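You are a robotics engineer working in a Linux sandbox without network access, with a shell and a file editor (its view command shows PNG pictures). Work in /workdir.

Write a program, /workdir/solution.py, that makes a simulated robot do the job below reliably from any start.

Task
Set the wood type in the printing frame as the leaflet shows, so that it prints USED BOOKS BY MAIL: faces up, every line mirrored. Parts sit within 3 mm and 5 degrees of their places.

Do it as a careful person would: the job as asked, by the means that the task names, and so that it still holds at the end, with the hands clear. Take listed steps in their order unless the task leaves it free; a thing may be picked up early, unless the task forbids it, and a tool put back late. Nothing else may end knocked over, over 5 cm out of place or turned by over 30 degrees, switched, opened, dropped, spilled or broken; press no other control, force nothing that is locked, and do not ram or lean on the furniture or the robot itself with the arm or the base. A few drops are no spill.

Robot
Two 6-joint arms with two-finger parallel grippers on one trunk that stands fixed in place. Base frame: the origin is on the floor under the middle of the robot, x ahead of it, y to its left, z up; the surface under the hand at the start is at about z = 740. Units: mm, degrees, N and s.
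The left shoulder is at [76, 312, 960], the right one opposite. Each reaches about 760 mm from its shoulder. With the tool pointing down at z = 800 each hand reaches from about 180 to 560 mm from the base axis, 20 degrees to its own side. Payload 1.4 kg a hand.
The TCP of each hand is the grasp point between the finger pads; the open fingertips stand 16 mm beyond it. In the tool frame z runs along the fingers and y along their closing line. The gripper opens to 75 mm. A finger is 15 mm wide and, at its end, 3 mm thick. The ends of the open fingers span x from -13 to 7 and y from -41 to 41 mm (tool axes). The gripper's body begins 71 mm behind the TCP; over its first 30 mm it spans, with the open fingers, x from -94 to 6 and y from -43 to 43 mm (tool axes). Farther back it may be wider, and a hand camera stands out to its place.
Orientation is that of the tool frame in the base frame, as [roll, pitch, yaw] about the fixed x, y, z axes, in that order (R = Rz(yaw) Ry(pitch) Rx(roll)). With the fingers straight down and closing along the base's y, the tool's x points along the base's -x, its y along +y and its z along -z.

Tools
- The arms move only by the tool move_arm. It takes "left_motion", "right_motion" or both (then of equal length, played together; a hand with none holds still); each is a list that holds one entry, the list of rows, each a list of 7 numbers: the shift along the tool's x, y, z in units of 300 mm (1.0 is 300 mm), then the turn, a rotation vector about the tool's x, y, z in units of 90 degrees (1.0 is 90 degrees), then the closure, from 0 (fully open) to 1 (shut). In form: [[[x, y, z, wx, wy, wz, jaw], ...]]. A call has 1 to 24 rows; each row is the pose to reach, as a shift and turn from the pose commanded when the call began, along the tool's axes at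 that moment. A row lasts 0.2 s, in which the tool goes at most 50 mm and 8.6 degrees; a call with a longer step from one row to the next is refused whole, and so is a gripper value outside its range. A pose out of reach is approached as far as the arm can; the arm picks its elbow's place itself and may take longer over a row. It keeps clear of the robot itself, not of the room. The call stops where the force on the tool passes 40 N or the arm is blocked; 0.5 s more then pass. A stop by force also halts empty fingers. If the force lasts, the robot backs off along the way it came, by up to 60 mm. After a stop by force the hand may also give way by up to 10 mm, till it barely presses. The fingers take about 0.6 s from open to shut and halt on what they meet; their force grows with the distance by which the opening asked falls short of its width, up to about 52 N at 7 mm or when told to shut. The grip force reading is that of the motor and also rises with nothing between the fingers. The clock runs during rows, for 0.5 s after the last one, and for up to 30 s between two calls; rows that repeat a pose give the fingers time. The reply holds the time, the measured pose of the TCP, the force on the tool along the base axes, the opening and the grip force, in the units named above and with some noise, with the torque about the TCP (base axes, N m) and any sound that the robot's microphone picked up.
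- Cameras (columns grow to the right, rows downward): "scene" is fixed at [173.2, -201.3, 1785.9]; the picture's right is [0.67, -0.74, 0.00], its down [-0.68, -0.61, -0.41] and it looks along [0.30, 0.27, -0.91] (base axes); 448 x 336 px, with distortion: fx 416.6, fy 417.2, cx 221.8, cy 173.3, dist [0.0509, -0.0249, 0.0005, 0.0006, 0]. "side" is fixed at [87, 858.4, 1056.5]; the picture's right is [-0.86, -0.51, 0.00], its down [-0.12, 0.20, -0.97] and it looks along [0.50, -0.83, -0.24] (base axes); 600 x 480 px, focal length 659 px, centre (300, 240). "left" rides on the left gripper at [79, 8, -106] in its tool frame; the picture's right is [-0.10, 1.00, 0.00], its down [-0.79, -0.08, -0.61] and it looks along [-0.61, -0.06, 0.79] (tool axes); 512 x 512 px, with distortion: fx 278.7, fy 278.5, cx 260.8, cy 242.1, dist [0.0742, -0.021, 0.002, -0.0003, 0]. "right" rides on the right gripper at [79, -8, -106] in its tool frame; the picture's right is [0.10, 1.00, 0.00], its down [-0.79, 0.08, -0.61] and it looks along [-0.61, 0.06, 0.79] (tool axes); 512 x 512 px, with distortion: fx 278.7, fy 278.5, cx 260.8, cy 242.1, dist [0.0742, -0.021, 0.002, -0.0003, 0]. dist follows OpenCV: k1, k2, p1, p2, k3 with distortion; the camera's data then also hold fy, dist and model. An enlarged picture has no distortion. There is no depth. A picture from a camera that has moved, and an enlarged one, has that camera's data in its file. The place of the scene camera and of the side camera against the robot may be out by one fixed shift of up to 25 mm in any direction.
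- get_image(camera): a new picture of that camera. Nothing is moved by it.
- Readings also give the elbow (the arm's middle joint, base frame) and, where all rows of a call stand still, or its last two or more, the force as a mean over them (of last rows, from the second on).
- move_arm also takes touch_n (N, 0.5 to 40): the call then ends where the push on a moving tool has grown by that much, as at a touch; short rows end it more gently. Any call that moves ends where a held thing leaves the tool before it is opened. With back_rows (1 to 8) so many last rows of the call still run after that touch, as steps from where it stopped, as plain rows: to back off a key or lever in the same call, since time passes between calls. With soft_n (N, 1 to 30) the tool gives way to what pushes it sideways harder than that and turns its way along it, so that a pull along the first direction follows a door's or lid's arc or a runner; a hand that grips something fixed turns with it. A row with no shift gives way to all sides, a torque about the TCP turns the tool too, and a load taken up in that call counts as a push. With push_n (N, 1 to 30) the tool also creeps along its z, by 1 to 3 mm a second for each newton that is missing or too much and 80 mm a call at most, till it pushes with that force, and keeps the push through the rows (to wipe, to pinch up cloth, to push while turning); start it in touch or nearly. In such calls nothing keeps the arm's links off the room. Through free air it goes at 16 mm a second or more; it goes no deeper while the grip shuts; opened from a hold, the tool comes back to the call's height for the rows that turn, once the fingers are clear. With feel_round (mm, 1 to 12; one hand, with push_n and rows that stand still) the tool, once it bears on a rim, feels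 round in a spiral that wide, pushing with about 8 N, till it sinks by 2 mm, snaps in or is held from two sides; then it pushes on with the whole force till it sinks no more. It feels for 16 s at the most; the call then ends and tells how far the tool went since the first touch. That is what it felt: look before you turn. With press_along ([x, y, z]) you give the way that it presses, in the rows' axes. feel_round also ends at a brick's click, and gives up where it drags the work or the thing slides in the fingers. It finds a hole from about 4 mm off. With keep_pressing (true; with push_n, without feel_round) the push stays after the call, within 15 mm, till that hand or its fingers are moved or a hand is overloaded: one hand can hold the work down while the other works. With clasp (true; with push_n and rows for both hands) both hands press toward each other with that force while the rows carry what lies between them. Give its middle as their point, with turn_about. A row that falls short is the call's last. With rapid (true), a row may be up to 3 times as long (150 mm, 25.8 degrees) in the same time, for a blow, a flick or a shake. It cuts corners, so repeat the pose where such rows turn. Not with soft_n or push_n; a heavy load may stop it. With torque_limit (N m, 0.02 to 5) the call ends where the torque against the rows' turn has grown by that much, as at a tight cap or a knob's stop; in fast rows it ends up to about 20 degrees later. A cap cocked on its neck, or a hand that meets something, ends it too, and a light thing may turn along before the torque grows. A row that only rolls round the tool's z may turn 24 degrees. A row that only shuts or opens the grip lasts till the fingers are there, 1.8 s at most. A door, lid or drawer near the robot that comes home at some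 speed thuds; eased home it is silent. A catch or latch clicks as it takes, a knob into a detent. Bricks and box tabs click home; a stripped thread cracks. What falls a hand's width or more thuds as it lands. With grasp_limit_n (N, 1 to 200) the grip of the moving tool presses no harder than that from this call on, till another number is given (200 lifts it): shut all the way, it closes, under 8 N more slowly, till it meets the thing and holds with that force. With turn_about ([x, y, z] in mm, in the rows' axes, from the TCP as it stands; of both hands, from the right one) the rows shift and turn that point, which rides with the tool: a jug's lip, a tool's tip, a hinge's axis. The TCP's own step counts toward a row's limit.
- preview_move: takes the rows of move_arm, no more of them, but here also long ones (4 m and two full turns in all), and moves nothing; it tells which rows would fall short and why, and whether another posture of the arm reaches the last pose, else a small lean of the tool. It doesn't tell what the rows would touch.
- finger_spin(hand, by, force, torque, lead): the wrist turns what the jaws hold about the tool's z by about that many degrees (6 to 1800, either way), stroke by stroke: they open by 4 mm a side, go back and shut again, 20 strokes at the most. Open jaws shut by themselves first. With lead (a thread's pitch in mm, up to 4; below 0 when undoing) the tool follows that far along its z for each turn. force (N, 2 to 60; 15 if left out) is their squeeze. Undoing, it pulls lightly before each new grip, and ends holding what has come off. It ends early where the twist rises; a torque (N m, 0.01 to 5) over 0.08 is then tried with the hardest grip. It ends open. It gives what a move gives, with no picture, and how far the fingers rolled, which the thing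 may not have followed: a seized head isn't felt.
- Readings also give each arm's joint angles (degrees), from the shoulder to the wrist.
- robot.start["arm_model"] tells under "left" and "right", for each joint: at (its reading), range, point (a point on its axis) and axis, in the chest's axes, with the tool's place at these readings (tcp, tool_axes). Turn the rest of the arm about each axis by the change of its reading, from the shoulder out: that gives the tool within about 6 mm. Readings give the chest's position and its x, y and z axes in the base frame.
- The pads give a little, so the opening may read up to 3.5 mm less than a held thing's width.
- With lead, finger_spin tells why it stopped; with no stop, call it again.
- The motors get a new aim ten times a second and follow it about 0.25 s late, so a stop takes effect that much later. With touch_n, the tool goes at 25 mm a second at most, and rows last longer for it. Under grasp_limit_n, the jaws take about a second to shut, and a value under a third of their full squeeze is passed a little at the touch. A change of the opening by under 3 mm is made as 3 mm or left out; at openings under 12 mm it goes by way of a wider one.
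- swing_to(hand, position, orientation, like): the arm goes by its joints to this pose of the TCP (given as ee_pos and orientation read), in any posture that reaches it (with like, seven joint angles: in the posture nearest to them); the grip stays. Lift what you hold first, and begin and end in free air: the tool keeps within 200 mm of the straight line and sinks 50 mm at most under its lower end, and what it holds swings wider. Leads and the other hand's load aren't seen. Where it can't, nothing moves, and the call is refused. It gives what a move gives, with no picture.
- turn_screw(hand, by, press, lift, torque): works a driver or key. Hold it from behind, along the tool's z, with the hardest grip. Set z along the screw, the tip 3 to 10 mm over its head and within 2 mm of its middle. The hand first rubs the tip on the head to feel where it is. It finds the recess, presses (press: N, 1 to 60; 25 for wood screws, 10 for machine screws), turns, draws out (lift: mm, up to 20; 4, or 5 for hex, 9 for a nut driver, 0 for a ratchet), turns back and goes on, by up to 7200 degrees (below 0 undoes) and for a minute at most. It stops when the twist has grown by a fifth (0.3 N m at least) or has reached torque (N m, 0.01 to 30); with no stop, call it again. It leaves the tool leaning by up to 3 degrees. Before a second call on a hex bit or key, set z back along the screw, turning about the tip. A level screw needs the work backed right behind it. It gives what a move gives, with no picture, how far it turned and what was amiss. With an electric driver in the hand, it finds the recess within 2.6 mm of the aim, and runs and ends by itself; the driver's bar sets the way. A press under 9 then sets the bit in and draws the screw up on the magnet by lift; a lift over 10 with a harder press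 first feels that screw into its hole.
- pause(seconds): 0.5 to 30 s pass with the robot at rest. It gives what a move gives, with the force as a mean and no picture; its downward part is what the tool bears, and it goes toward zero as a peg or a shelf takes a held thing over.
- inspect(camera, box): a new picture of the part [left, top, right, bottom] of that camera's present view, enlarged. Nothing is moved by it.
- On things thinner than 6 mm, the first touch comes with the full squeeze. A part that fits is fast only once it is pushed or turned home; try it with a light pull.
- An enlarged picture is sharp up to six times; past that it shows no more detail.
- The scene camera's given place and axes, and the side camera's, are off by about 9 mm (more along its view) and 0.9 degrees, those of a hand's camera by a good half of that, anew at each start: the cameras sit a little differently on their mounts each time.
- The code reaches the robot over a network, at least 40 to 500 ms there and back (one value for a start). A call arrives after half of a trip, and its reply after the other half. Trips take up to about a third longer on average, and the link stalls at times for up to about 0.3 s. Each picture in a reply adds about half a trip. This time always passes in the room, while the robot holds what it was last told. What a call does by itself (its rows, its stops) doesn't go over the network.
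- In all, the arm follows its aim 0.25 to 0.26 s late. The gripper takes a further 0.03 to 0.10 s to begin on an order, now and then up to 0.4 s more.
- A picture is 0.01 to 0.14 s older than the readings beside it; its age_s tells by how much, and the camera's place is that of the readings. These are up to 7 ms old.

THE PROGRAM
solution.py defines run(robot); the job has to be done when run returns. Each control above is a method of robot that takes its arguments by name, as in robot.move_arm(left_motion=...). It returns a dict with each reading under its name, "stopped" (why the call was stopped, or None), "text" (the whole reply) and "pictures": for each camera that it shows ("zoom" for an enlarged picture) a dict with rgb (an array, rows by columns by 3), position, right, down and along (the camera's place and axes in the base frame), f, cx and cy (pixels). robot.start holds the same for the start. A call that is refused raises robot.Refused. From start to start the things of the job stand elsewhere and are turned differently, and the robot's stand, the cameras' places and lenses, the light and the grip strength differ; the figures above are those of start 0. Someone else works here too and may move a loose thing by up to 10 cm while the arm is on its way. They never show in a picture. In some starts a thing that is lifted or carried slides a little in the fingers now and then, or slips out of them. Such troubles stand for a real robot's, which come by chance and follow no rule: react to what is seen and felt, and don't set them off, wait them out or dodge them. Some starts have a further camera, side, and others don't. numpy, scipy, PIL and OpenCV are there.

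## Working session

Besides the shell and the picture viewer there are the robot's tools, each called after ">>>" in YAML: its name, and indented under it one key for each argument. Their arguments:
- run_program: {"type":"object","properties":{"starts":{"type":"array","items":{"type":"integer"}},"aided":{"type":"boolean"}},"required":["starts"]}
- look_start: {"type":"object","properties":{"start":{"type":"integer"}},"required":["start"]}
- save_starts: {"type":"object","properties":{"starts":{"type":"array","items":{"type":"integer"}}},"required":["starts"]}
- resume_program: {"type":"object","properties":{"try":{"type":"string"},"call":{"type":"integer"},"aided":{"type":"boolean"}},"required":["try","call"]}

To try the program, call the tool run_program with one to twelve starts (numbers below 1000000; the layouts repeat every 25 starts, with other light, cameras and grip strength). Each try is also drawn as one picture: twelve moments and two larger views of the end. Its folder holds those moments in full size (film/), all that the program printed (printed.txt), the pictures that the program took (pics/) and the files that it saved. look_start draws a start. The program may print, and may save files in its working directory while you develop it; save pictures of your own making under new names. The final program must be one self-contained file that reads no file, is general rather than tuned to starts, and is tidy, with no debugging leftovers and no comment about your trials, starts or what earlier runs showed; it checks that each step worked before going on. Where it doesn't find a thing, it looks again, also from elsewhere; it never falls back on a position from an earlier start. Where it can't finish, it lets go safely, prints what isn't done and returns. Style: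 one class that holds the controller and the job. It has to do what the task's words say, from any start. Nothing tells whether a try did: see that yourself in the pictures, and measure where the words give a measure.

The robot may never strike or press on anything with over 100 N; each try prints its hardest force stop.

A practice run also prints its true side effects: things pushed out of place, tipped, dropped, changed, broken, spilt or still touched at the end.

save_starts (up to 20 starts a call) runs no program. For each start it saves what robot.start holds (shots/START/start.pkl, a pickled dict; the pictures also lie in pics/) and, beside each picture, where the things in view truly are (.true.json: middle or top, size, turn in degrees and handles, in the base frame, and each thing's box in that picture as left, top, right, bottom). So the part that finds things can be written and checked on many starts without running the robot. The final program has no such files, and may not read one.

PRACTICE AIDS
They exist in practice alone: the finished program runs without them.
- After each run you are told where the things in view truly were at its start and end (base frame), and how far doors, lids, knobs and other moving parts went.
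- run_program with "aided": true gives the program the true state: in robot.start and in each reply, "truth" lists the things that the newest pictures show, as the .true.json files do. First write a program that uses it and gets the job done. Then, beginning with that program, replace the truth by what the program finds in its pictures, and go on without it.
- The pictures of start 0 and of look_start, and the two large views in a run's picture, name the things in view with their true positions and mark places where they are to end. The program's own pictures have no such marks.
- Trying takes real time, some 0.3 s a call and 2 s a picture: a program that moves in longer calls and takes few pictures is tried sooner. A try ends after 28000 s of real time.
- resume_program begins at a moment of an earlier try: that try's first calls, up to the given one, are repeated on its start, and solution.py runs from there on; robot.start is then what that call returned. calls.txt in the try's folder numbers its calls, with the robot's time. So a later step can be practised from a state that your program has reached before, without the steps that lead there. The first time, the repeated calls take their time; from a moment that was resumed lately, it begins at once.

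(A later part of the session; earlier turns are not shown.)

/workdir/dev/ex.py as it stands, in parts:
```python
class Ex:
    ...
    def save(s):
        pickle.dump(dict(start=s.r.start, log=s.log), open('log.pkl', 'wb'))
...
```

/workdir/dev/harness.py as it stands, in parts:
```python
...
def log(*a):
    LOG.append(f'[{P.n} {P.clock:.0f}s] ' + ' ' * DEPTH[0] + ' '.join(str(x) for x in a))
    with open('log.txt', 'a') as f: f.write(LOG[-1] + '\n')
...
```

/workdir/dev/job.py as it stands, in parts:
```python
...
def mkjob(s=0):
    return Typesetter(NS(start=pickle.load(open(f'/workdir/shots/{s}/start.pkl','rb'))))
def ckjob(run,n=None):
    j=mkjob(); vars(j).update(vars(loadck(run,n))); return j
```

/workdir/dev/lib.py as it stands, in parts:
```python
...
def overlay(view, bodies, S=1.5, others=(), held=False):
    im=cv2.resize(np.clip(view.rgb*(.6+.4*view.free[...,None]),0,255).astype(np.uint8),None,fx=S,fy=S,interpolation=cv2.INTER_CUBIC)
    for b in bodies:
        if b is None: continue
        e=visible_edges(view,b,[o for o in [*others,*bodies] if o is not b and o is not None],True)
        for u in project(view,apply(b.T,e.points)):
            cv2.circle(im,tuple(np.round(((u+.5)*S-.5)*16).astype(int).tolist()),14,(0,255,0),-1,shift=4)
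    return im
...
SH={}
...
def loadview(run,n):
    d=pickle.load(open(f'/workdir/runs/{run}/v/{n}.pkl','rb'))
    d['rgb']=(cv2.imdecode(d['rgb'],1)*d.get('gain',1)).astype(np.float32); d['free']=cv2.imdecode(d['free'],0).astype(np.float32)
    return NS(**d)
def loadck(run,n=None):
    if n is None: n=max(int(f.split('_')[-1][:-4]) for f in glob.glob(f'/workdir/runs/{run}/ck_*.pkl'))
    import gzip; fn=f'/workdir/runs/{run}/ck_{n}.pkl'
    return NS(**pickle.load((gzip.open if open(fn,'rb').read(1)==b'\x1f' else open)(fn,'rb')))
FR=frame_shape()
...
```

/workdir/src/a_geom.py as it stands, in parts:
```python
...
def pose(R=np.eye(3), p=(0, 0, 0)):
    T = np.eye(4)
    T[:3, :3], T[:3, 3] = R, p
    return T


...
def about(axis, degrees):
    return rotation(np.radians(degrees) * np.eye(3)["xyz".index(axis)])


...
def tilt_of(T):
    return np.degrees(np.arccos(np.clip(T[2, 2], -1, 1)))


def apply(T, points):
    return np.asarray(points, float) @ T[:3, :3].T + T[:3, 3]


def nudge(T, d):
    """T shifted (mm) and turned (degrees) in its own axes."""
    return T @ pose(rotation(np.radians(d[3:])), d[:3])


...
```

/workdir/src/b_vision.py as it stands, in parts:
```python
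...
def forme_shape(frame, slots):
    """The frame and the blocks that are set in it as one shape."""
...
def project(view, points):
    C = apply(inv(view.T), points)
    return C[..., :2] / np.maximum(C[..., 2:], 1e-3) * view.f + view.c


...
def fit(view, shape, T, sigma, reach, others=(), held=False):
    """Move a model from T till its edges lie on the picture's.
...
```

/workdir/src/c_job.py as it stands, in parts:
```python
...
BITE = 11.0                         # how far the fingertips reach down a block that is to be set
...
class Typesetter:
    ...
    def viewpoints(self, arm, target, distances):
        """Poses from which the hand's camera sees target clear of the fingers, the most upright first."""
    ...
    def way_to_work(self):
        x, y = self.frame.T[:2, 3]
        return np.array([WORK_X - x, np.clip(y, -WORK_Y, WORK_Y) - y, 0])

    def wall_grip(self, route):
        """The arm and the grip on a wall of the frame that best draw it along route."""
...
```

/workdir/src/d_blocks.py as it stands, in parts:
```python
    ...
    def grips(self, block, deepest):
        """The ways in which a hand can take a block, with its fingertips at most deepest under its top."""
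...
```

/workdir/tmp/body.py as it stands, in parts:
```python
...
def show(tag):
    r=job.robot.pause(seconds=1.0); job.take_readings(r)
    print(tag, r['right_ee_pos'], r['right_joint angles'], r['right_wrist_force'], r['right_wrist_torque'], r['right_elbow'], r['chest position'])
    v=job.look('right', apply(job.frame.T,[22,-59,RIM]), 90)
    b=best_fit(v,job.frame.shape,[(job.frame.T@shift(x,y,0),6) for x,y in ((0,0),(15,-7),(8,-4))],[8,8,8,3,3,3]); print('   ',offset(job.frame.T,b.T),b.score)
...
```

```bash
cd /workdir && cat dev/harness.py dev/lib.py dev/job.py dev/mis.py dev/show.py dev/edges.py dev/ed.py; ls runs
```

```text
# ======================= development harness =======================
import gzip, pickle, time, os, traceback, functools
np.set_printoptions(precision=1, suppress=True, linewidth=220)
class Proxy:
    def __init__(s, r, n=0):
        s.r = r; s.n = n; s.start = r.start; s.Refused = r.Refused; s.last = r.start; s.clock = 0; s.truth = None
    def __getattr__(s, k):
        f = getattr(s.r, k)
        def call(**a):
            out = f(**a); s.n += 1
            if out.get('truth'): s.truth = out['truth']
            if 'left_ee_pos' in out: s.last = out; s.clock = out.get('clock', 0)
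            if out.get('stopped'): log('   STOP', out['stopped'])
            return out
        return call
P = None; DEPTH = [0]; VIEWS = []; T0 = time.time(); LOG = []
def log(*a):
    LOG.append(f'[{P.n} {P.clock:.0f}s] ' + ' ' * DEPTH[0] + ' '.join(str(x) for x in a))
    with open('log.txt', 'a') as f: f.write(LOG[-1] + '\n')
def short(x):
    if isinstance(x, np.ndarray) and x.shape == (4, 4): return f'<{x[:3,3]} y{yaw_of(x):.1f} t{tilt_of(x):.1f}>' if x[2,2] > -.5 else f'<{x[:3,3]} ty{yaw_of(x@pose(downward(0))):.1f} t{180-tilt_of(x):.1f}>'
    if isinstance(x, NS):
        if hasattr(x, 'chain'): return x.name
        if hasattr(x, 'rgb'): return 'view'
        if hasattr(x, 'letter'): return x.name
        if hasattr(x, 'row'): return f'slot({x.shape.name},{x.x:.0f},{x.y:.0f})'
        return '{' + ' '.join(f'{k}={short(v)}' for k, v in vars(x).items() if k not in ('info', 'rank') and not (k == 'shape' and not hasattr(v, 'letter'))) + '}'
    if isinstance(x, (list, tuple)): return '[' + ','.join(short(y) for y in x[:4]) + (',..]' if len(x) > 4 else ']')
    if isinstance(x, (float, np.floating)): return f'{x:.2f}'
    return str(x)
def checkpoint(self, name):
    pickle.dump({k: v for k, v in vars(self).items() if k != 'robot'}, f := gzip.open(f'ck_{P.n}.pkl', 'wb', 1)); f.close(); log('CK', name)
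def wrap(name, ck=False, after=None):
    if not hasattr(Typesetter, name): return
    f = getattr(Typesetter, name)
    @functools.wraps(f)
    def g(self, *a, **k):
        if ck: checkpoint(self, name)
        at = len(LOG); log(name, *map(short, a)) if not after else None; DEPTH[0] += 1
        try:
            out = f(self, *a, **k)
        except Exception as e:
            log('!!', name, repr(e)); raise
        finally:
            DEPTH[0] -= 1
        if after: after(self, out, *a, **k)
        elif out is not None: log(' ->', short(out))
        return out
    setattr(Typesetter, name, g)
def after_drive(self, out, arm, poses, *a, **k):
    H = self.hand(arm)
    log('drive', arm.name, len(poses), short(poses[-1]), 'miss', H[:3, 3] - poses[-1][:3, 3], turn_of(H @ inv(poses[-1])), 'lead', arm.lead, 'F', P.last[arm.name + '_wrist_force'], 'w', arm.opening)
def after_look(self, view, name, *a):
    view.n = P.n; view.fits = []; view.gain = self.gains[name]; view.name = name; VIEWS.append(view); flush(); log('look', name, *map(short, a), 'f', round(view.f))
def flush(all=False):
    while len(VIEWS) > (0 if all else 3):
        v = VIEWS.pop(0)
        os.makedirs('v', exist_ok=True)
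        d = dict(vars(v)); d['rgb'] = cv2.imencode('.jpg', np.clip(v.rgb / v.gain + .5, 0, 255).astype(np.uint8), [1, 98, cv2.IMWRITE_JPEG_SAMPLING_FACTOR, cv2.IMWRITE_JPEG_SAMPLING_FACTOR_444])[1]; d['free'] = cv2.imencode('.png', v.free.astype(np.uint8))[1]
        pickle.dump(d, open(f'v/{v.n}.pkl', 'wb'))
_fit = fit
def fit(view, shape, T, *a, **k):
    out = _fit(view, shape, T, *a, **k)
    if hasattr(view, 'fits'): view.fits.append((getattr(shape, 'letter', None), getattr(shape, 'depth', None), T, out.T, out.score)); view.last = (a[:2], [(getattr(o.shape, 'letter', None), getattr(o.shape, 'depth', None), o.T) for o in (a[2] if len(a) > 2 else ())])
    return out
def after_cal(self, out):
    log('calibrate', 'table', round(self.table, 1), [short(T) for T in self.frame_places], len(self.sightings))
    for a in self.arms.values(): log('   ', a.name, a.flaws, a.mount)
wrap('drive', after=after_drive); wrap('look', after=after_look); wrap('calibrate', after=after_cal)
wrap('grip', after=lambda self, out, arm, *a: log('grip', arm.name, a, arm.opening, P.last[arm.name + '_gripper_force']))
for n_ in ('fetch_frame', 'study_frame', 'advance', 'survey', 'proofread', 'insert', 'take_stock'): wrap(n_, ck=True)
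for n_ in 'see_fingertips find_frame spot_frame align_scene wall_grip draw_frame refind_frame plan pick put_down sight scan release free_hands align look_into'.split(): wrap(n_)
def after_hold(self, out, arm, view, others): log('hold', offset(pose(np.round(arm.hold[:3, :3])), arm.hold), 'score', round(max(f[4] for f in view.fits if f[0] is not None), 2), len(view.fits))
wrap('measure_hold', after=after_hold)
wrap('see_row', after=lambda self, out, *a: log('row', offset(self.frame.T, out[1]), round(max(f[4] for f in out[0].fits), 2), len(out[0].fits)))
wrap('see_held', after=lambda self, out, arm, slot: log('held', offset(shift(slot.x, slot.y, FLOOR), out[1])))
def after_seat(self, out, view, frame, slot):
    f = max([f for f in view.fits[-2:] if f[0] == slot.shape.letter], key=lambda f: f[4]); log('seat', short(slot), short(out), offset(frame @ shift(slot.x, slot.y, FLOOR), f[3]), round(f[4], 2), 'face', round(FACE[0], 2))
wrap('seat_gap', after=after_seat)
_face = face_match; FACE = [0]
def face_match(*a):
    FACE[0] = _face(*a); return FACE[0]
_ident = Typesetter.identify
def identify(self, view, point, tipped, least):
    n = len(self.loose); k = len(view.fits); _ident(self, view, point, tipped, least)
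    log('identify', point, short(self.loose[-1]) if len(self.loose) > n else None, [(f[0], f[1], round(yaw_of(f[3])), round(float(f[4]), 2)) for f in view.fits[k:]])
Typesetter.identify = identify
def run(robot):
    global P
    P = Proxy(robot, RESUME[1] if RESUME else 0)
    if RESUME:
        job = Typesetter.__new__(Typesetter); vars(job).update(pickle.load((gzip.open if open(fn := f'{RESUME[0]}/ck_{RESUME[1]}.pkl', 'rb').read(1) == b'\x1f' else open)(fn, 'rb'))); job.robot = P; upgrade(job)
    else:
        job = Typesetter(P)
    try:
        dev_main(job)
    except Exception:
        print(traceback.format_exc()[-900:]); log(traceback.format_exc())
    checkpoint(job, 'end'); flush(True)
    print('set', sum(s.seat is not None for s in job.slots), 'real', round(time.time() - T0), 's; calls', P.n, '; mishaps', sum('!!' in l for l in LOG))

def upgrade(job):
    for key, shape in job.shapes.items():
        vars(shape).update(vars(block_shape(shape.letter, shape.width, shape.depth)))
    job.bare_frame = frame_shape(); job.frame.shape = forme_shape(job.bare_frame, job.slots); vars(job.frame).setdefault('drift', np.eye(4))
    for k, v in dict(homes=[], bad_spots=[], bad_grips=Counter()).items(): vars(job).setdefault(k, v)
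    for k, v in vars(Typesetter(job.robot)).items() if 'pictures' in job.robot.start and len(job.robot.start['pictures']) > 2 else ():
        vars(job).setdefault(k, v)
import sys,time,pickle,glob; sys.path.insert(0,'/workdir/dev')
for f in ('a_geom','b_vision'): exec(open(f'/workdir/src/{f}.py').read())
from sheet import sheet
np.set_printoptions(precision=2,suppress=True,linewidth=200)
def overlay(view, bodies, S=1.5, others=(), held=False):
    im=cv2.resize(np.clip(view.rgb*(.6+.4*view.free[...,None]),0,255).astype(np.uint8),None,fx=S,fy=S,interpolation=cv2.INTER_CUBIC)
    for b in bodies:
        if b is None: continue
        e=visible_edges(view,b,[o for o in [*others,*bodies] if o is not b and o is not None],True)
        for u in project(view,apply(b.T,e.points)):
            cv2.circle(im,tuple(np.round(((u+.5)*S-.5)*16).astype(int).tolist()),14,(0,255,0),-1,shift=4)
    return im
def readT(r,h): return pose(Rotation.from_euler('xyz', r[h + '_orientation'], degrees=True).as_matrix(), r[h + '_ee_pos'])
SH={}
for y,d,ls,ws in LINES:
    for l,w in zip(ls,ws): SH[l,d]=block_shape(l,w,d)
def loadview(run,n):
    d=pickle.load(open(f'/workdir/runs/{run}/v/{n}.pkl','rb'))
    d['rgb']=(cv2.imdecode(d['rgb'],1)*d.get('gain',1)).astype(np.float32); d['free']=cv2.imdecode(d['free'],0).astype(np.float32)
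    return NS(**d)
def loadck(run,n=None):
    if n is None: n=max(int(f.split('_')[-1][:-4]) for f in glob.glob(f'/workdir/runs/{run}/ck_*.pkl'))
    import gzip; fn=f'/workdir/runs/{run}/ck_{n}.pkl'
    return NS(**pickle.load((gzip.open if open(fn,'rb').read(1)==b'\x1f' else open)(fn,'rb')))
FR=frame_shape()
def shape_of(l,d): return FR if l is None else SH[l,d]

def found_overlay(view,b,others,S=2,held=True):
    im=cv2.resize(np.clip(view.rgb*1.3,0,255).astype(np.uint8),None,fx=S,fy=S,interpolation=cv2.INTER_CUBIC)
    e=visible_edges(view,b,others,held); uv=project(view,apply(b.T,e.points)); way,w,plain=find_edges(view,uv,e,2)
    scale=view.f/norm(b.T[:3,3]-view.T[:3,3])
    for u,wa,ww,p in zip(uv,way,w,plain):
        col=(0,0,255) if p else (0,255,0) if abs(wa)<max(1,.35*scale) and ww>.25 else (255,255,0) if ww>.25 else (255,0,0)
        cv2.circle(im,tuple(np.round(((u+.5)*S-.5)*16).astype(int).tolist()),24,col,-1,shift=4)
    return im
exec(open('/workdir/dev/lib.py').read())
exec(open('/workdir/src/c_job.py').read()+open('/workdir/src/d_blocks.py').read())
def mkjob(s=0):
    return Typesetter(NS(start=pickle.load(open(f'/workdir/shots/{s}/start.pkl','rb'))))
def ckjob(run,n=None):
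    j=mkjob(); vars(j).update(vars(loadck(run,n))); return j
import sys
run=sys.argv[1]; back=int(sys.argv[2]) if len(sys.argv)>2 else 10; which=[int(a) for a in sys.argv[3:]]
L=open(f'/workdir/runs/{run}/log.txt').read().split('\n'); k=0
import re
def sq(l):
    l=re.sub(r' lead \[[^\]]*\]','',l); l=re.sub(r'np.float64','',l); l=re.sub(r'(?<=\S) +',' ',l); l=re.sub(r'^\[(\d+) \d+s\]',r'\1',l); return l[:170]
for i,l in enumerate(L):
    if '!!' in l and '!!' not in L[i-1]:
        k+=1
        if not which or k in which:
            print('-----',k); print('\n'.join(sq(x) for x in L[max(0,i-back):i+1]))
exec(open('/workdir/dev/lib.py').read())
from PIL import Image
import os
if os.path.exists('/workdir/tmp/show.png'): os.remove('/workdir/tmp/show.png')
run=sys.argv[1]; ims=[]; S=int(os.environ.get('S',480))
for n in sys.argv[2:]:
    k='b'
    if ':' in n: n,k=n.split(':')
    v=loadview(run,n)
    if k=='b':
        blocks=[f for f in v.fits if f[0] is not None]; frames=[f for f in v.fits if f[0] is None]
        fits=frames[-1:]+([max(blocks,key=lambda f:f[4])] if blocks else [])
    else: fits=v.fits[-int(k):] if int(k) else []
    bodies=[NS(shape=shape_of(l,d),T=T1) for l,d,T0,T1,s in fits]
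    print(n,' '.join(f'{l}:{s:.2f}' for l,d,T0,T1,s in v.fits[:14]))
    im=overlay(v,bodies,S/max(v.rgb.shape[:2])); c=np.zeros((S,S,3),np.uint8); c[:im.shape[0],:im.shape[1]]=im[:S,:S]
    cv2.putText(c,str(n),(5,25),0,.9,(255,0,255),2); ims.append(c)
while len(ims)%3 and len(ims)>3: ims.append(ims[0]*0)
Image.fromarray(np.vstack([np.hstack(ims[i:i+3]) for i in range(0,len(ims),3)])).save('/workdir/tmp/show.png')
exec(open('/workdir/dev/job.py').read())
from PIL import Image
def ckbefore(run,n): return max(int(f.split('_')[-1][:-4]) for f in glob.glob(f'/workdir/runs/{run}/ck_*.pkl') if int(f.split('_')[-1][:-4])<int(n))
ims=[]
for a in sys.argv[1:]:
    run,n,kind=a.split(':'); v=loadview(run,n); ck=loadck(run,ckbefore(run,n))
    for s in ck.slots: s.shape=SH[s.shape.letter,s.shape.depth]
    F=forme_shape(FR,ck.slots)
    fr=[f for f in v.fits if f[0] is None]; bl=[f for f in v.fits if f[0] is not None]
    frame=NS(shape=F,T=max(fr,key=lambda f:f[4])[3]) if fr else None
    if bl: f=max(bl,key=lambda f:f[4]); block=NS(shape=SH[f[:2]],T=f[3])
    else: block=next((NS(shape=SH[l,d],T=T) for l,d,T in v.last[1] if l is not None),None)
    b,o=(frame,block) if kind=='f' else (block,frame)
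    o=[o] if o else []
    r=fit(v,b.shape,b.T,[4,4,3,.5,.5,1] if kind=='f' else [3,3,3,2,2,3],1,o,kind=='h'); print(a,round(r.score,2),offset(b.T,r.T))
    ims.append(found_overlay(v,r,o,600/v.rgb.shape[0],kind=='h')[:600,:600])
ims=[np.pad(i,((0,600-i.shape[0]),(0,600-i.shape[1]),(0,0))) for i in ims]
while len(ims)%3 and len(ims)>3: ims.append(ims[0]*0)
Image.fromarray(np.vstack([np.hstack(ims[i:i+3]) for i in range(0,len(ims),3)])).save('/workdir/tmp/show.png')
def sub(path, old, new, count=1):
    s=open(path).read()
    assert s.count(old)>=1, (path, old)
    if count==1: assert s.count(old)==1, ('multi', path, old)
    open(path,'w').write(s.replace(old,new))
def between(path, start, end, new):
    s=open(path).read(); i=s.index(start); j=s.index(end,i)
    open(path,'w').write(s[:i]+new+s[j:])
A,B,C,D=['/workdir/src/%s.py'%n for n in ('a_geom','b_vision','c_job','d_blocks')]
002_start0
003_start1
004_start0
005_start0
006_start0
007_start0
008_start0
009_start0
010_start1
011_start1
012_start1
013_start1
014_start1
015_start1
016_start1
017_start1
018_start1
019_start0
019_start1
020_start0
020_start1
020_start2
020_start3
021_start3
```

```bash
cd /workdir && ls shots/0 shots/0/pics && python3 -c "
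import json
d=json.load(open('shots/0/pics/'+[f for f in __import__('os').listdir('shots/0/pics') if 'scene' in f and 'true' in f][0]))
print(json.dumps(d)[:1800])
"; ls runs/021_start3; cat dev/t31.py; cat dev/t30.py
```

```text
shots/0:
pics
start.pkl

shots/0/pics:
000_left.json
000_left.png
000_left.true.json
000_right.json
000_right.png
000_right.true.json
000_scene.json
000_scene.png
000_scene.true.json
000_side.json
000_side.png
000_side.true.json
{"time_s": 0.0, "things": [{"name": "printing frame", "centre": [530.0, 22.0, 749.0], "size": [194.0, 182.0, 19.0], "yaw": 3.0, "tilt": 0, "foot_top_z": [740.0, 759.0], "box": [200, 147, 301, 242]}, {"name": "star block", "centre": [635.0, 320.0, 756.0], "size": [32.0, 36.0, 23.0], "yaw": -89.0, "tilt": 0, "foot_top_z": [744.0, 767.0], "box": [188, 94, 205, 111]}, {"name": "letter u block", "centre": [555.0, 320.0, 756.0], "size": [28.0, 36.0, 23.0], "yaw": -91.0, "tilt": 0, "foot_top_z": [744.0, 767.0], "box": [169, 112, 185, 129]}, {"name": "letter s block", "centre": [475.0, 248.0, 756.0], "size": [24.0, 36.0, 23.0], "yaw": -90.0, "tilt": 0, "foot_top_z": [744.0, 767.0], "box": [167, 146, 183, 163]}, {"name": "letter e block", "centre": [555.0, 392.0, 756.0], "size": [21.0, 36.0, 23.0], "yaw": -88.0, "tilt": 0, "foot_top_z": [744.0, 767.0], "box": [152, 98, 166, 114]}, {"name": "letter d block", "centre": [475.0, -260.0, 756.0], "size": [27.0, 36.0, 23.0], "yaw": -89.0, "tilt": 0, "foot_top_z": [744.0, 767.0], "box": [316, 271, 336, 292]}, {"name": "star block", "centre": [635.0, -188.0, 756.0], "size": [32.0, 36.0, 23.0], "yaw": -89.0, "tilt": 0, "foot_top_z": [744.0, 767.0], "box": [330, 205, 351, 225]}, {"name": "large letter b block", "centre": [475.0, 392.0, 756.0], "size": [32.0, 48.0, 23.0], "yaw": -87.0, "tilt":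 0, "foot_top_z": [744.0, 767.0], "box": [128, 113, 150, 134]}, {"name": "large letter o block", "centre": [555.0, -188.0, 756.0], "size": [35.0, 48.0, 23.0], "yaw": -94.0, "tilt": 0, "foot_top_z": [744.0, 767.0], "box": [309, 226, 334, 250]}, {"name": "large letter o block", "centre": [555.0, 248.0, 756.0], "size": [35.0, 48.0, 23.0], "yaw": -95.0, "tilt": 0, "foot_top_z": [744.0, 767.0], "box": [185, 124, 206, 146]}, {"name": "large letter k block", 
calls.txt
ck_746.pkl
dbg_scene.png
dbg_side.png
dbg_zoom.png
film
film.png
log.txt
pics
printed.txt
solution.py
v
exec(open('/workdir/dev/job.py').read())
true={0:(365,23,2),1:(368,59,114),2:(376,-40,130),3:(388,61,64)}
for s in range(4):
    j=ckjob(f'020_start{s}'); j.calibrate(); j.calibrate(); print(s,np.array(true[s][:2])-j.frame.T[:2,3],j.table,len(j.sightings))
j=mkjob(0)
for x in (350,360,372,385):
  for y in (0,60):
    worst=[]
    for yaw in range(0,180,15):
        j.frame.T=pose(about('z',yaw),[x,y,740.])
        c=[]
        for s in j.slots:
            g=j.slot_grips(s); c.append(g[0].cost if g else np.inf)
        worst.append(max(c))
    print(x,y,np.array(worst).round(1))
exec(open('/workdir/dev/job.py').read())
true={0:(365,23,2),1:(368,59,114),2:(376,-40,130),3:(388,61,64)}
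for s in range(4):
    j=ckjob(f'020_start{s}'); j0=mkjob(s); d=np.r_[np.array(true[s][:2])-j.frame.T[:2,3],740-j.table]
    for a in j.arms.values():
        a0=j0.arms[a.name]
        def err(q): T=forward(a.chain,q)[0]; return (true_pose(a.chain,a.flaws,q,T)[:3,3]+d-T[:3,3]).round(0)
        print(s,a.name,'start',a0.read[:3,3].round(0),err(a0.q),'at',a.chain.tip[:3,3].round(0),err(a.chain.at),[err(inverse(a.chain,pose(downward(0),[x,y*a.side,z]))) for x,y,z in ((330,312,850),(400,200,800),(350,0,800))])
```

```bash
cd /workdir && cat > dev/t32.py <<'EOF'
exec(open('/workdir/dev/job.py').read())
import json
# reach maps with the new elbow margin
j=ckjob('020_start0'); 
for s in j.slots: s.seat=None
j.frame.shape=j.bare_frame
sh=j.shapes['O',48]; sh2=j.shapes['U',36]
print('grip cost of a lone block, yaw -90; rows x, columns y')
ys=(0,100,188,248,320,392,450,500)
print('     ',ys)
for x in (475,555,595,635,660,685,710,735):
    out=[]
    for y in ys:
        b=NS(shape=sh2,T=pose(about('z',-90),[x,y,744.])); j.loose=[b]
        g=j.grips(b,BITE+4); out.append(g[0].cost if g else np.inf)
    print(x,np.array(out).round(1))
j.loose=[]
print('wall grips')
for x in (500,530,566,600,640):
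  for y in (0,60,120):
    o=[]
    for yaw in range(0,180,20):
        j.frame.T=pose(about('z',yaw),[x,y,740.])
        try: arm,T=j.wall_grip(j.way_to_work()); o.append(round(180-tilt_of(T)))
        except RuntimeError: o.append('X')
    print(x,y,o,[len(j.viewpoints(a,j.frame.T[:3,3],(270,330))) for a in j.arms.values()],[len(j.viewpoints(a,j.frame.T[:3,3],(300,250))) for a in j.arms.values()])
for a in j.arms.values():
    print([len(j.viewpoints(a,np.array([x,y*a.side,740.]),(330,270))) for x,y in ((330, 60), (560, 80), (590, 290), (560, 450), (330, 300))], len(j.viewpoints(a,np.array([430,0,740.]),(380,320))))
for s in range(12):
    d=json.load(open(f'/workdir/shots/{s}/pics/000_scene.true.json'))
    print(s,[(t['centre'][:2],t['yaw']) for t in d['things'] if t['name']=='printing frame'],sorted({(round(t['centre'][0]),round(t['centre'][1])) for t in d['things'] if 'block' in t['name'] and t['centre'][0]>600}))
EOF
python3 dev/t32.py
```

```text
grip cost of a lone block, yaw -90; rows x, columns y
      (0, 100, 188, 248, 320, 392, 450, 500)
475 [3.5 0.  0.  0.  0.  0.  0.  0. ]
555 [4.2 2.5 0.1 0.  0.  0.  1.  2.5]
595 [5.5 3.5 2.6 2.5 2.5 2.5 3.5 3.5]
635 [inf 4.5 4.  3.5 3.5 3.8 4.5 4.6]
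660 [inf inf 4.5 4.5 4.5 4.5 5.2 inf]
685 [inf inf inf 5.6 5.5 6.4 inf inf]
710 [inf inf inf inf inf inf inf inf]
735 [inf inf inf inf inf inf inf inf]
wall grips
500 0 [0, 0, 0, 0, 0, 0, 0, 0, 0] [81, 83] [87, 87]
500 60 [0, 0, 0, 0, 0, 0, 0, 0, 0] [89, 77] [95, 77]
500 120 [0, 0, 0, 14, 0, 0, 0, 0, 0] [100, 56] [106, 55]
530 0 [0, 0, 0, 0, 0, 0, 0, 0, 0] [77, 78] [80, 81]
530 60 [0, 0, 0, 0, 0, 0, 0, 0, 0] [82, 63] [87, 61]
530 120 [0, 0, 0, 0, 0, 0, 0, 0, 0] [88, 50] [93, 47]
566 0 [14, 0, 0, 0, 14, 14, 0, 0, 0] [62, 67] [63, 64]
566 60 [0, 0, 0, 0, 0, 0, 0, 0, 0] [77, 53] [79, 51]
566 120 [0, 0, 0, 0, 0, 0, 0, 0, 0] [81, 39] [85, 33]
600 0 [28, 14, 0, 14, 28, 28, 14, 0, 14] [53, 54] [52, 52]
600 60 [14, 0, 0, 0, 14, 14, 14, 0, 0] [61, 43] [61, 39]
600 120 [0, 14, 0, 0, 0, 14, 14, 0, 0] [74, 24] [75, 17]
640 0 [28, 28, 'X', 28, 28, 28, 28, 'X', 28] [40, 42] [37, 39]
640 60 [28, 14, 28, 28, 'X', 28, 14, 14, 28] [49, 24] [48, 18]
640 120 [14, 28, 28, 14, 28, 28, 14, 14, 0] [54, 11] [55, 9]
[93, 78, 81, 83, 70] 87
[92, 81, 84, 87, 69] 88
0 [([530.0, 22.0], 3.0)] [(635, -188), (635, 248), (635, 320), (635, 392)]
1 [([520.0, 99.0], 114.0)] [(635, -138), (635, 298), (635, 370), (635, 442)]
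2 [([501.0, -35.0], 131.0)] [(635, -238), (635, 198), (635, 270), (635, 342)]
3 [([518.0, 66.0], 64.0)] [(630, 443), (631, 371), (632, 299), (635, -138)]
4 [([544.0, -45.0], 174.0)] [(635, -238), (635, 198), (635, 270), (635, 342)]
5 [([525.0, 8.0], -152.0)] [(632, -238), (635, 198), (635, 270), (635, 342)]
6 [([515.0, 26.0], -59.0)] [(635, -188), (635, 248), (635, 320), (635, 392)]
7 [([521.0, 1.0], -75.0)] [(631, -235), (635, 198), (635, 270), (635, 342)]
8 [([501.0, -14.0], 71.0)] [(635, -238), (635, 198), (635, 270), (635, 342)]
9 [([566.0, 0.0], -12.0)] [(635, -188), (635, 248), (635, 320), (635, 392)]
10 [([525.0, -19.0], -112.0)] [(635, -238), (635, 198), (635, 270), (635, 342)]
11 [([550.0, 23.0], 31.0)] [(623, -199), (635, 248), (635, 320), (635, 392)]
```

```bash
cd /workdir && python3 dev/mis.py 020_start2 4 | head -70; S=520 python3 dev/show.py 020_start2 560 576 594
```

```text
----- 1
321 insert right slot(large S,-68,0)
324 drive right 26 <[418.7 -87.9 812.4] ty-50.2 t9.0> miss [0.9 0.5 1.5] [0.1 0.2 0.1] F [1.2, -0.3, -1.1] w 47.3
324 align right slot(large S,-68,0) <[-65. 2.4 47.8] y0.0 t9.0> [2.50,4,4,3,..]
325 look right [421.1 -93.1 759. ] 90 f 541
325 !! see_row RuntimeError('the frame is no longer where it stood')
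----- 2
365 held [ 3. 2.5 19.1 9.2 -0.1 -0.3]
365 -> <[376.2 -42.2 742.3] y130.1 t0.5>
366 drive right 10 <[420.6 -89.5 777.5] ty-50.1 t0.8> miss [-1.1 -0.4 0.7] [-0.3 0.2 -0. ] F [-0.5, 0.6, 0.6] w 47.6
367 look right [421.1 -93.1 759. ] 90 f 462
367 !! see_row RuntimeError('the frame is no longer where it stood')
----- 3
404 held [ 4. 3.1 19.4 9.2 -0.4 -0.4]
404 -> <[376.2 -42.2 742.3] y130.2 t0.5>
405 drive right 10 <[419.2 -86.9 777.2] ty-49.9 t0.5> miss [-1.1 -1.4 -1.4] [-0.4 -0.1 -0. ] F [-0.4, 0.5, -0.6] w 47.3
406 look right [421.1 -93.1 759. ] 90 f 461
406 !! see_row RuntimeError('the frame is no longer where it stood')
----- 4
558 grip right ((52.0),) 51.7 0.0
559 drive right 16 <[ 369.5 -279.9 796. ] ty-29.9 t0.0> miss [-0.2 0.3 1.1] [ 0.2 -0. 0.3] F [-0.8, 0.6, -0.3] w 51.7
559 sight right {shape=L T=<[ 371.3 -280.9 740. ] y-29.9 t0.0> score=0.99}
560 look right [ 371.3 -280.9 750. ] 60 f 782
560 !! sight RuntimeError('the L block is no longer where it lay')
----- 5
574 grip right ((52.0),) 51.7 0.2
575 drive right 10 <[ 370.5 -276.6 796.7] ty-29.9 t0.0> miss [-0.6 -0.5 0.8] [ 0.2 -0.2 0.2] F [-0.2, 0.1, 0.9] w 51.7
575 sight right {shape=L T=<[ 372.2 -277.6 740.7] y-29.9 t0.3> score=0.88}
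576 look right [ 372.3 -277.6 750.7] 60 f 779
576 !! sight RuntimeError('the L block is no longer where it lay')
----- 6
592 -> True
593 drive right 1 <[ 370.5 -278.6 798.2] ty-29.8 t0.3> miss [-0.4 0.4 -0.3] [ 0.2 0. -0.1] F [0.0, 0.2, 0.4] w 51.7
593 sight right {shape=L T=<[ 372.3 -279.6 742.1] y-29.8 t0.0> score=0.87}
594 look right [ 372.3 -279.6 752.1] 60 f 774
594 !! sight RuntimeError('the L block is no longer where it lay')
560 L:0.51
576 L:0.53 L:0.24
594 L:0.53
```

View /workdir/tmp/show.png

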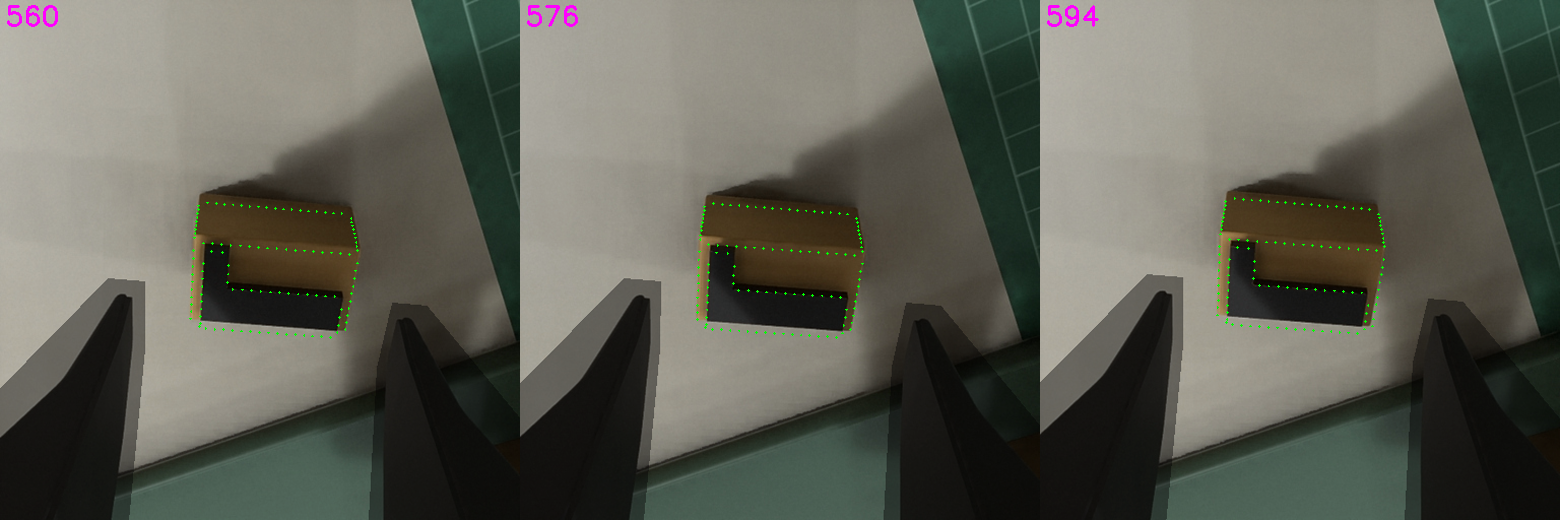

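```bash
cd /workdir && cat > dev/t33.py <<'EOF'
exec(open('/workdir/dev/job.py').read())
from PIL import Image
import os
# rectified faces of all close views of a letter
want=sys.argv[1]; depth=int(sys.argv[2]); ims=[]
for run in ('020_start0','020_start1','020_start2','020_start3'):
    for f in sorted(glob.glob(f'/workdir/runs/{run}/v/*.pkl'),key=lambda f:int(os.path.basename(f)[:-4])):
        d=pickle.load(open(f,'rb'))
        fs=[x for x in d['fits'] if x[0]==want and x[1]==depth]
        if d['name']=='scene' or not fs or len({x[0] for x in d['fits']})>1: continue
        v=loadview(run,int(os.path.basename(f)[:-4])); b=max(fs,key=lambda x:x[4]); T=b[3]
        c=project(v,apply(T,[0,0,15])); r=int(30*v.f/norm(T[:3,3]-v.T[:3,3]))
        S=380/(2*r); im=overlay(v,[NS(shape=SH[want,depth],T=T)],S)
        im=np.clip(im*1.5,0,255).astype(np.uint8)
        x,y=(c*S).astype(int); im=np.pad(im,((200,200),(200,200),(0,0)))[y+10:y+390,x+10:x+390].copy()
        cv2.putText(im,f'{run[-1]}:{v.n} {b[4]:.2f}',(5,20),0,.7,(255,0,255),2); ims.append(im)
print(len(ims)); ims=ims[::max(1,len(ims)//8)][:8]
while len(ims)%4: ims.append(ims[0]*0)
Image.fromarray(np.vstack([np.hstack(ims[i:i+4]) for i in range(0,len(ims),4)])).save('/workdir/tmp/show.png')
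EOF
python3 dev/t33.py L 36
```

```text
19
```

View /workdir/tmp/show.png

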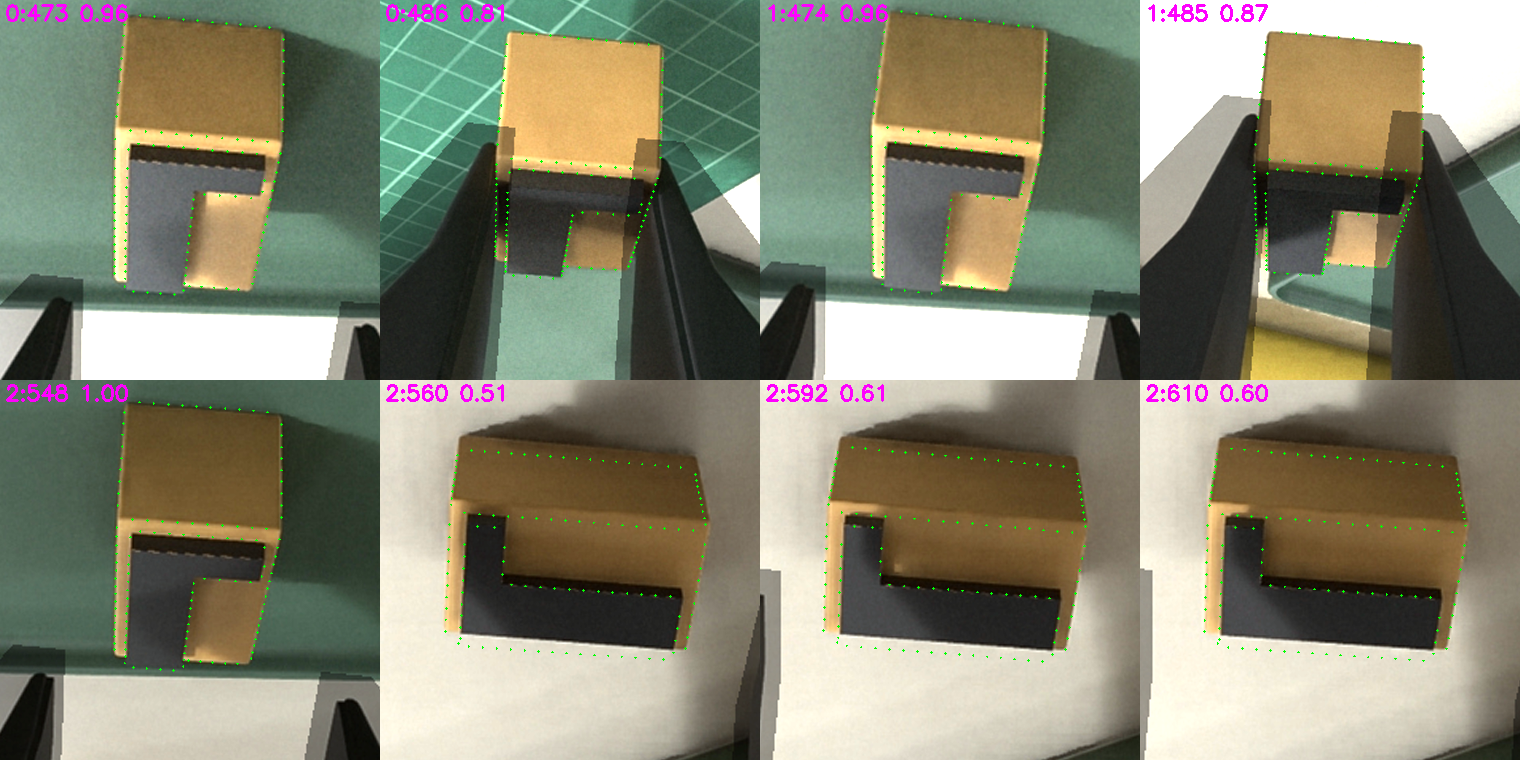

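```bash
cd /workdir && cat > dev/mkbench.py <<'EOF'
exec(open('/workdir/dev/job.py').read())
import os,re
cases=[]
for run in sys.argv[1:]:
    L=open(f'/workdir/runs/{run}/log.txt').read().split('\n')
    cks=sorted(int(f.split('_')[-1][:-4]) for f in glob.glob(f'/workdir/runs/{run}/ck_*.pkl'))
    cache={}
    for i,l in enumerate(L):
        m=re.match(r'\[(\d+) \d+s\] +look (\w+)',l)
        if not m or m[2]=='scene': continue
        n=int(m[1]); prev=L[i-1]; nxt=' '.join(L[i+1:i+4])
        if not os.path.exists(f'/workdir/runs/{run}/v/{n}.pkl') or not [c for c in cks if c<n]: continue
        c=max(c for c in cks if c<n)
        if c not in cache:
            ck=loadck(run,c); cache={c:[(s.seat) for s in ck.slots]}
        seats=cache[c]
        d=pickle.load(open(f'/workdir/runs/{run}/v/{n}.pkl','rb')); fits=d['fits']
        bl=[f for f in fits if f[0] is not None]; fr=[f for f in fits if f[0] is None]
        bb=max(bl,key=lambda f:f[4]) if bl else None; bf=max(fr,key=lambda f:f[4]) if fr else None
        if ' sight ' in prev and bb: cases.append(NS(run=run,n=n,kind='sight',key=bb[:2],T=bb[3],score=bb[4],frame=None,seats=None,block=None))
        elif re.search(r'\] +(row|!! see_row)',L[i+1]) and bf:
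            held=re.search(r'\] +hold ',L[i+2]) is not None
            blk=(bb[:2],bb[3]) if held and bb else next((((l_,d_),T) for l_,d_,T in d['last'][1] if l_ is not None),None) if not bb else None
            cases.append(NS(run=run,n=n,kind='row',key=None,T=bf[3],score=bf[4],frame=None,seats=seats,block=blk))
            if bb: cases.append(NS(run=run,n=n,kind='held' if held else 'seat',key=bb[:2],T=bb[3],score=bb[4],frame=bf[3],seats=seats,block=None))
print(Counter(c.kind for c in cases)); pickle.dump(cases,open('/workdir/tmp/bench.pkl','wb'))
EOF
python3 dev/mkbench.py 020_start0 020_start1 020_start2 020_start3
cat > dev/bench.py <<'EOF'
import os; os.environ['OMP_NUM_THREADS']=os.environ['OPENBLAS_NUM_THREADS']='1'
exec(open('/workdir/dev/job.py').read())
cv2.setNumThreads(1)
if len(sys.argv)>1 and sys.argv[1]!='-': exec(open(sys.argv[1]).read())
from multiprocessing import Pool
cases=pickle.load(open('/workdir/tmp/bench.pkl','rb')); J=mkjob()
def setup(c):
    v=loadview(c.run,c.n)
    if c.seats is not None:
        for s,t in zip(J.slots,c.seats): s.seat=t
        F=forme_shape(FR,J.slots)
    if c.kind=='sight': return v,SH[c.key],[8,8,5,2,2,10],3,[],False,[1.5,1.5,1,.5,.5,2]
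    if c.kind=='row': return v,F,[4,4,3,.5,.5,1],4,[NS(shape=SH[c.block[0]],T=c.block[1])] if c.block else [],False,[1.5,1.5,1,.1,.1,.3]
    if c.kind=='held': return v,SH[c.key],[4,1.5,4,1.5,6,1.5],3.5,[NS(shape=F,T=c.frame)],True,[1.5,.4,1.5,.4,2,.4]
    return v,SH[c.key],[3,1,2,2,2,2],2.5,[NS(shape=F,T=c.frame)],False,[1.2,.4,.6,.5,.5,.5]
def one(k):
    c=cases[k]; v,shape,sigma,reach,others,held,noise=setup(c); rng=np.random.default_rng(k)
    R=[fit(v,shape,nudge(c.T,rng.normal(size=6)*noise*(i>0)),sigma,reach,others,held) for i in range(5)]
    best=max(R,key=lambda r:r.score)
    P=shape.corners if c.kind!='row' else apply(inv(best.T),apply(v.T,[[0,0,150]]))
    dist=[norm(project(v,apply(r.T,P))-project(v,apply(best.T,P)),axis=1).mean()*150/v.f for r in R]
    wrong=[fit(v,shape,nudge(best.T,d),[.01]*6,.1,others,held).score for d in ([2,0,0,0,0,0],[0,2,0,0,0,0])]
    return best.score,np.mean(np.array(dist)<.6),norm(project(v,apply(c.T,P))-project(v,apply(best.T,P)),axis=1).mean()*150/v.f,max(wrong),best.T
if __name__=='__main__':
    ks=[k for k,c in enumerate(cases) if c.kind in('sight','seat') or k%3==0 or c.score<.7]
    t=time.time(); out=Pool(2).map(one,ks,8); A=np.array([o[:4] for o in out]); kinds=np.array([cases[k].kind for k in ks])
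    pickle.dump((ks,out),open('/workdir/tmp/benchout.pkl','wb'))
    for kind in ('sight','row','held','seat'):
        a=A[kinds==kind]; kk=np.array(ks)[kinds==kind]
        print(kind,len(a),'score p0/5/25/50',np.percentile(a[:,0],[0,5,25,50]),'conv',a[:,1].mean().round(3),'moved>.6',(a[:,2]>.6).sum(),'wrong p50/95',np.percentile(a[:,3],[50,95]),
              'worst',[f'{cases[k].run[-1]}:{cases[k].n}' for k in kk[np.argsort(a[:,0])[:5]]])
    print(round(time.time()-t),'s')
EOF
python3 dev/bench.py
```

```text
Counter({'row': 353, 'held': 274, 'sight': 177, 'seat': 75})
sight 177 score p0/5/25/50 [0.52 0.81 0.95 0.98] conv 0.983 moved>.6 2 wrong p50/95 [0.42 0.71] worst ['2:560', '0:694', '2:592', '2:610', '2:594']
row 129 score p0/5/25/50 [0.31 0.62 0.75 0.82] conv 0.983 moved>.6 3 wrong p50/95 [0.42 0.61] worst ['3:728', '2:406', '2:404', '2:325', '2:365']
held 98 score p0/5/25/50 [0.6  0.76 0.86 0.93] conv 0.908 moved>.6 10 wrong p50/95 [0.43 0.54] worst ['0:165', '0:214', '0:143', '0:188', '0:633']
seat 75 score p0/5/25/50 [0.77 0.86 0.93 0.97] conv 0.904 moved>.6 8 wrong p50/95 [0.48 0.76] worst ['3:775', '0:192', '3:704', '3:400', '0:637']
119 s
```

```bash
cd /workdir && python3 dev/edges.py 020_start2:406:f 020_start2:325:f 020_start3:728:f 020_start0:694:b 020_start0:165:h 020_start0:680:b
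```

```text
020_start2:406:f 0.66 [-0.04 -0.04  0.04 -0.35 -0.45 -0.05]
020_start2:325:f 0.52 [ 0.18 -0.07  0.25 -0.05 -0.24  0.02]
020_start3:728:f 0.3 [-0.06  0.04  0.08  0.12  0.12  0.02]
020_start0:694:b 0.55 [-0.01 -0.04  0.02 -0.15  0.07  0.08]
020_start0:165:h 0.58 [-0.03 -0.04  0.25 -0.11 -0.34 -0.07]
020_start0:680:b 0.45 [-0.54  0.03  0.56  0.02 -0.12  0.17]
```

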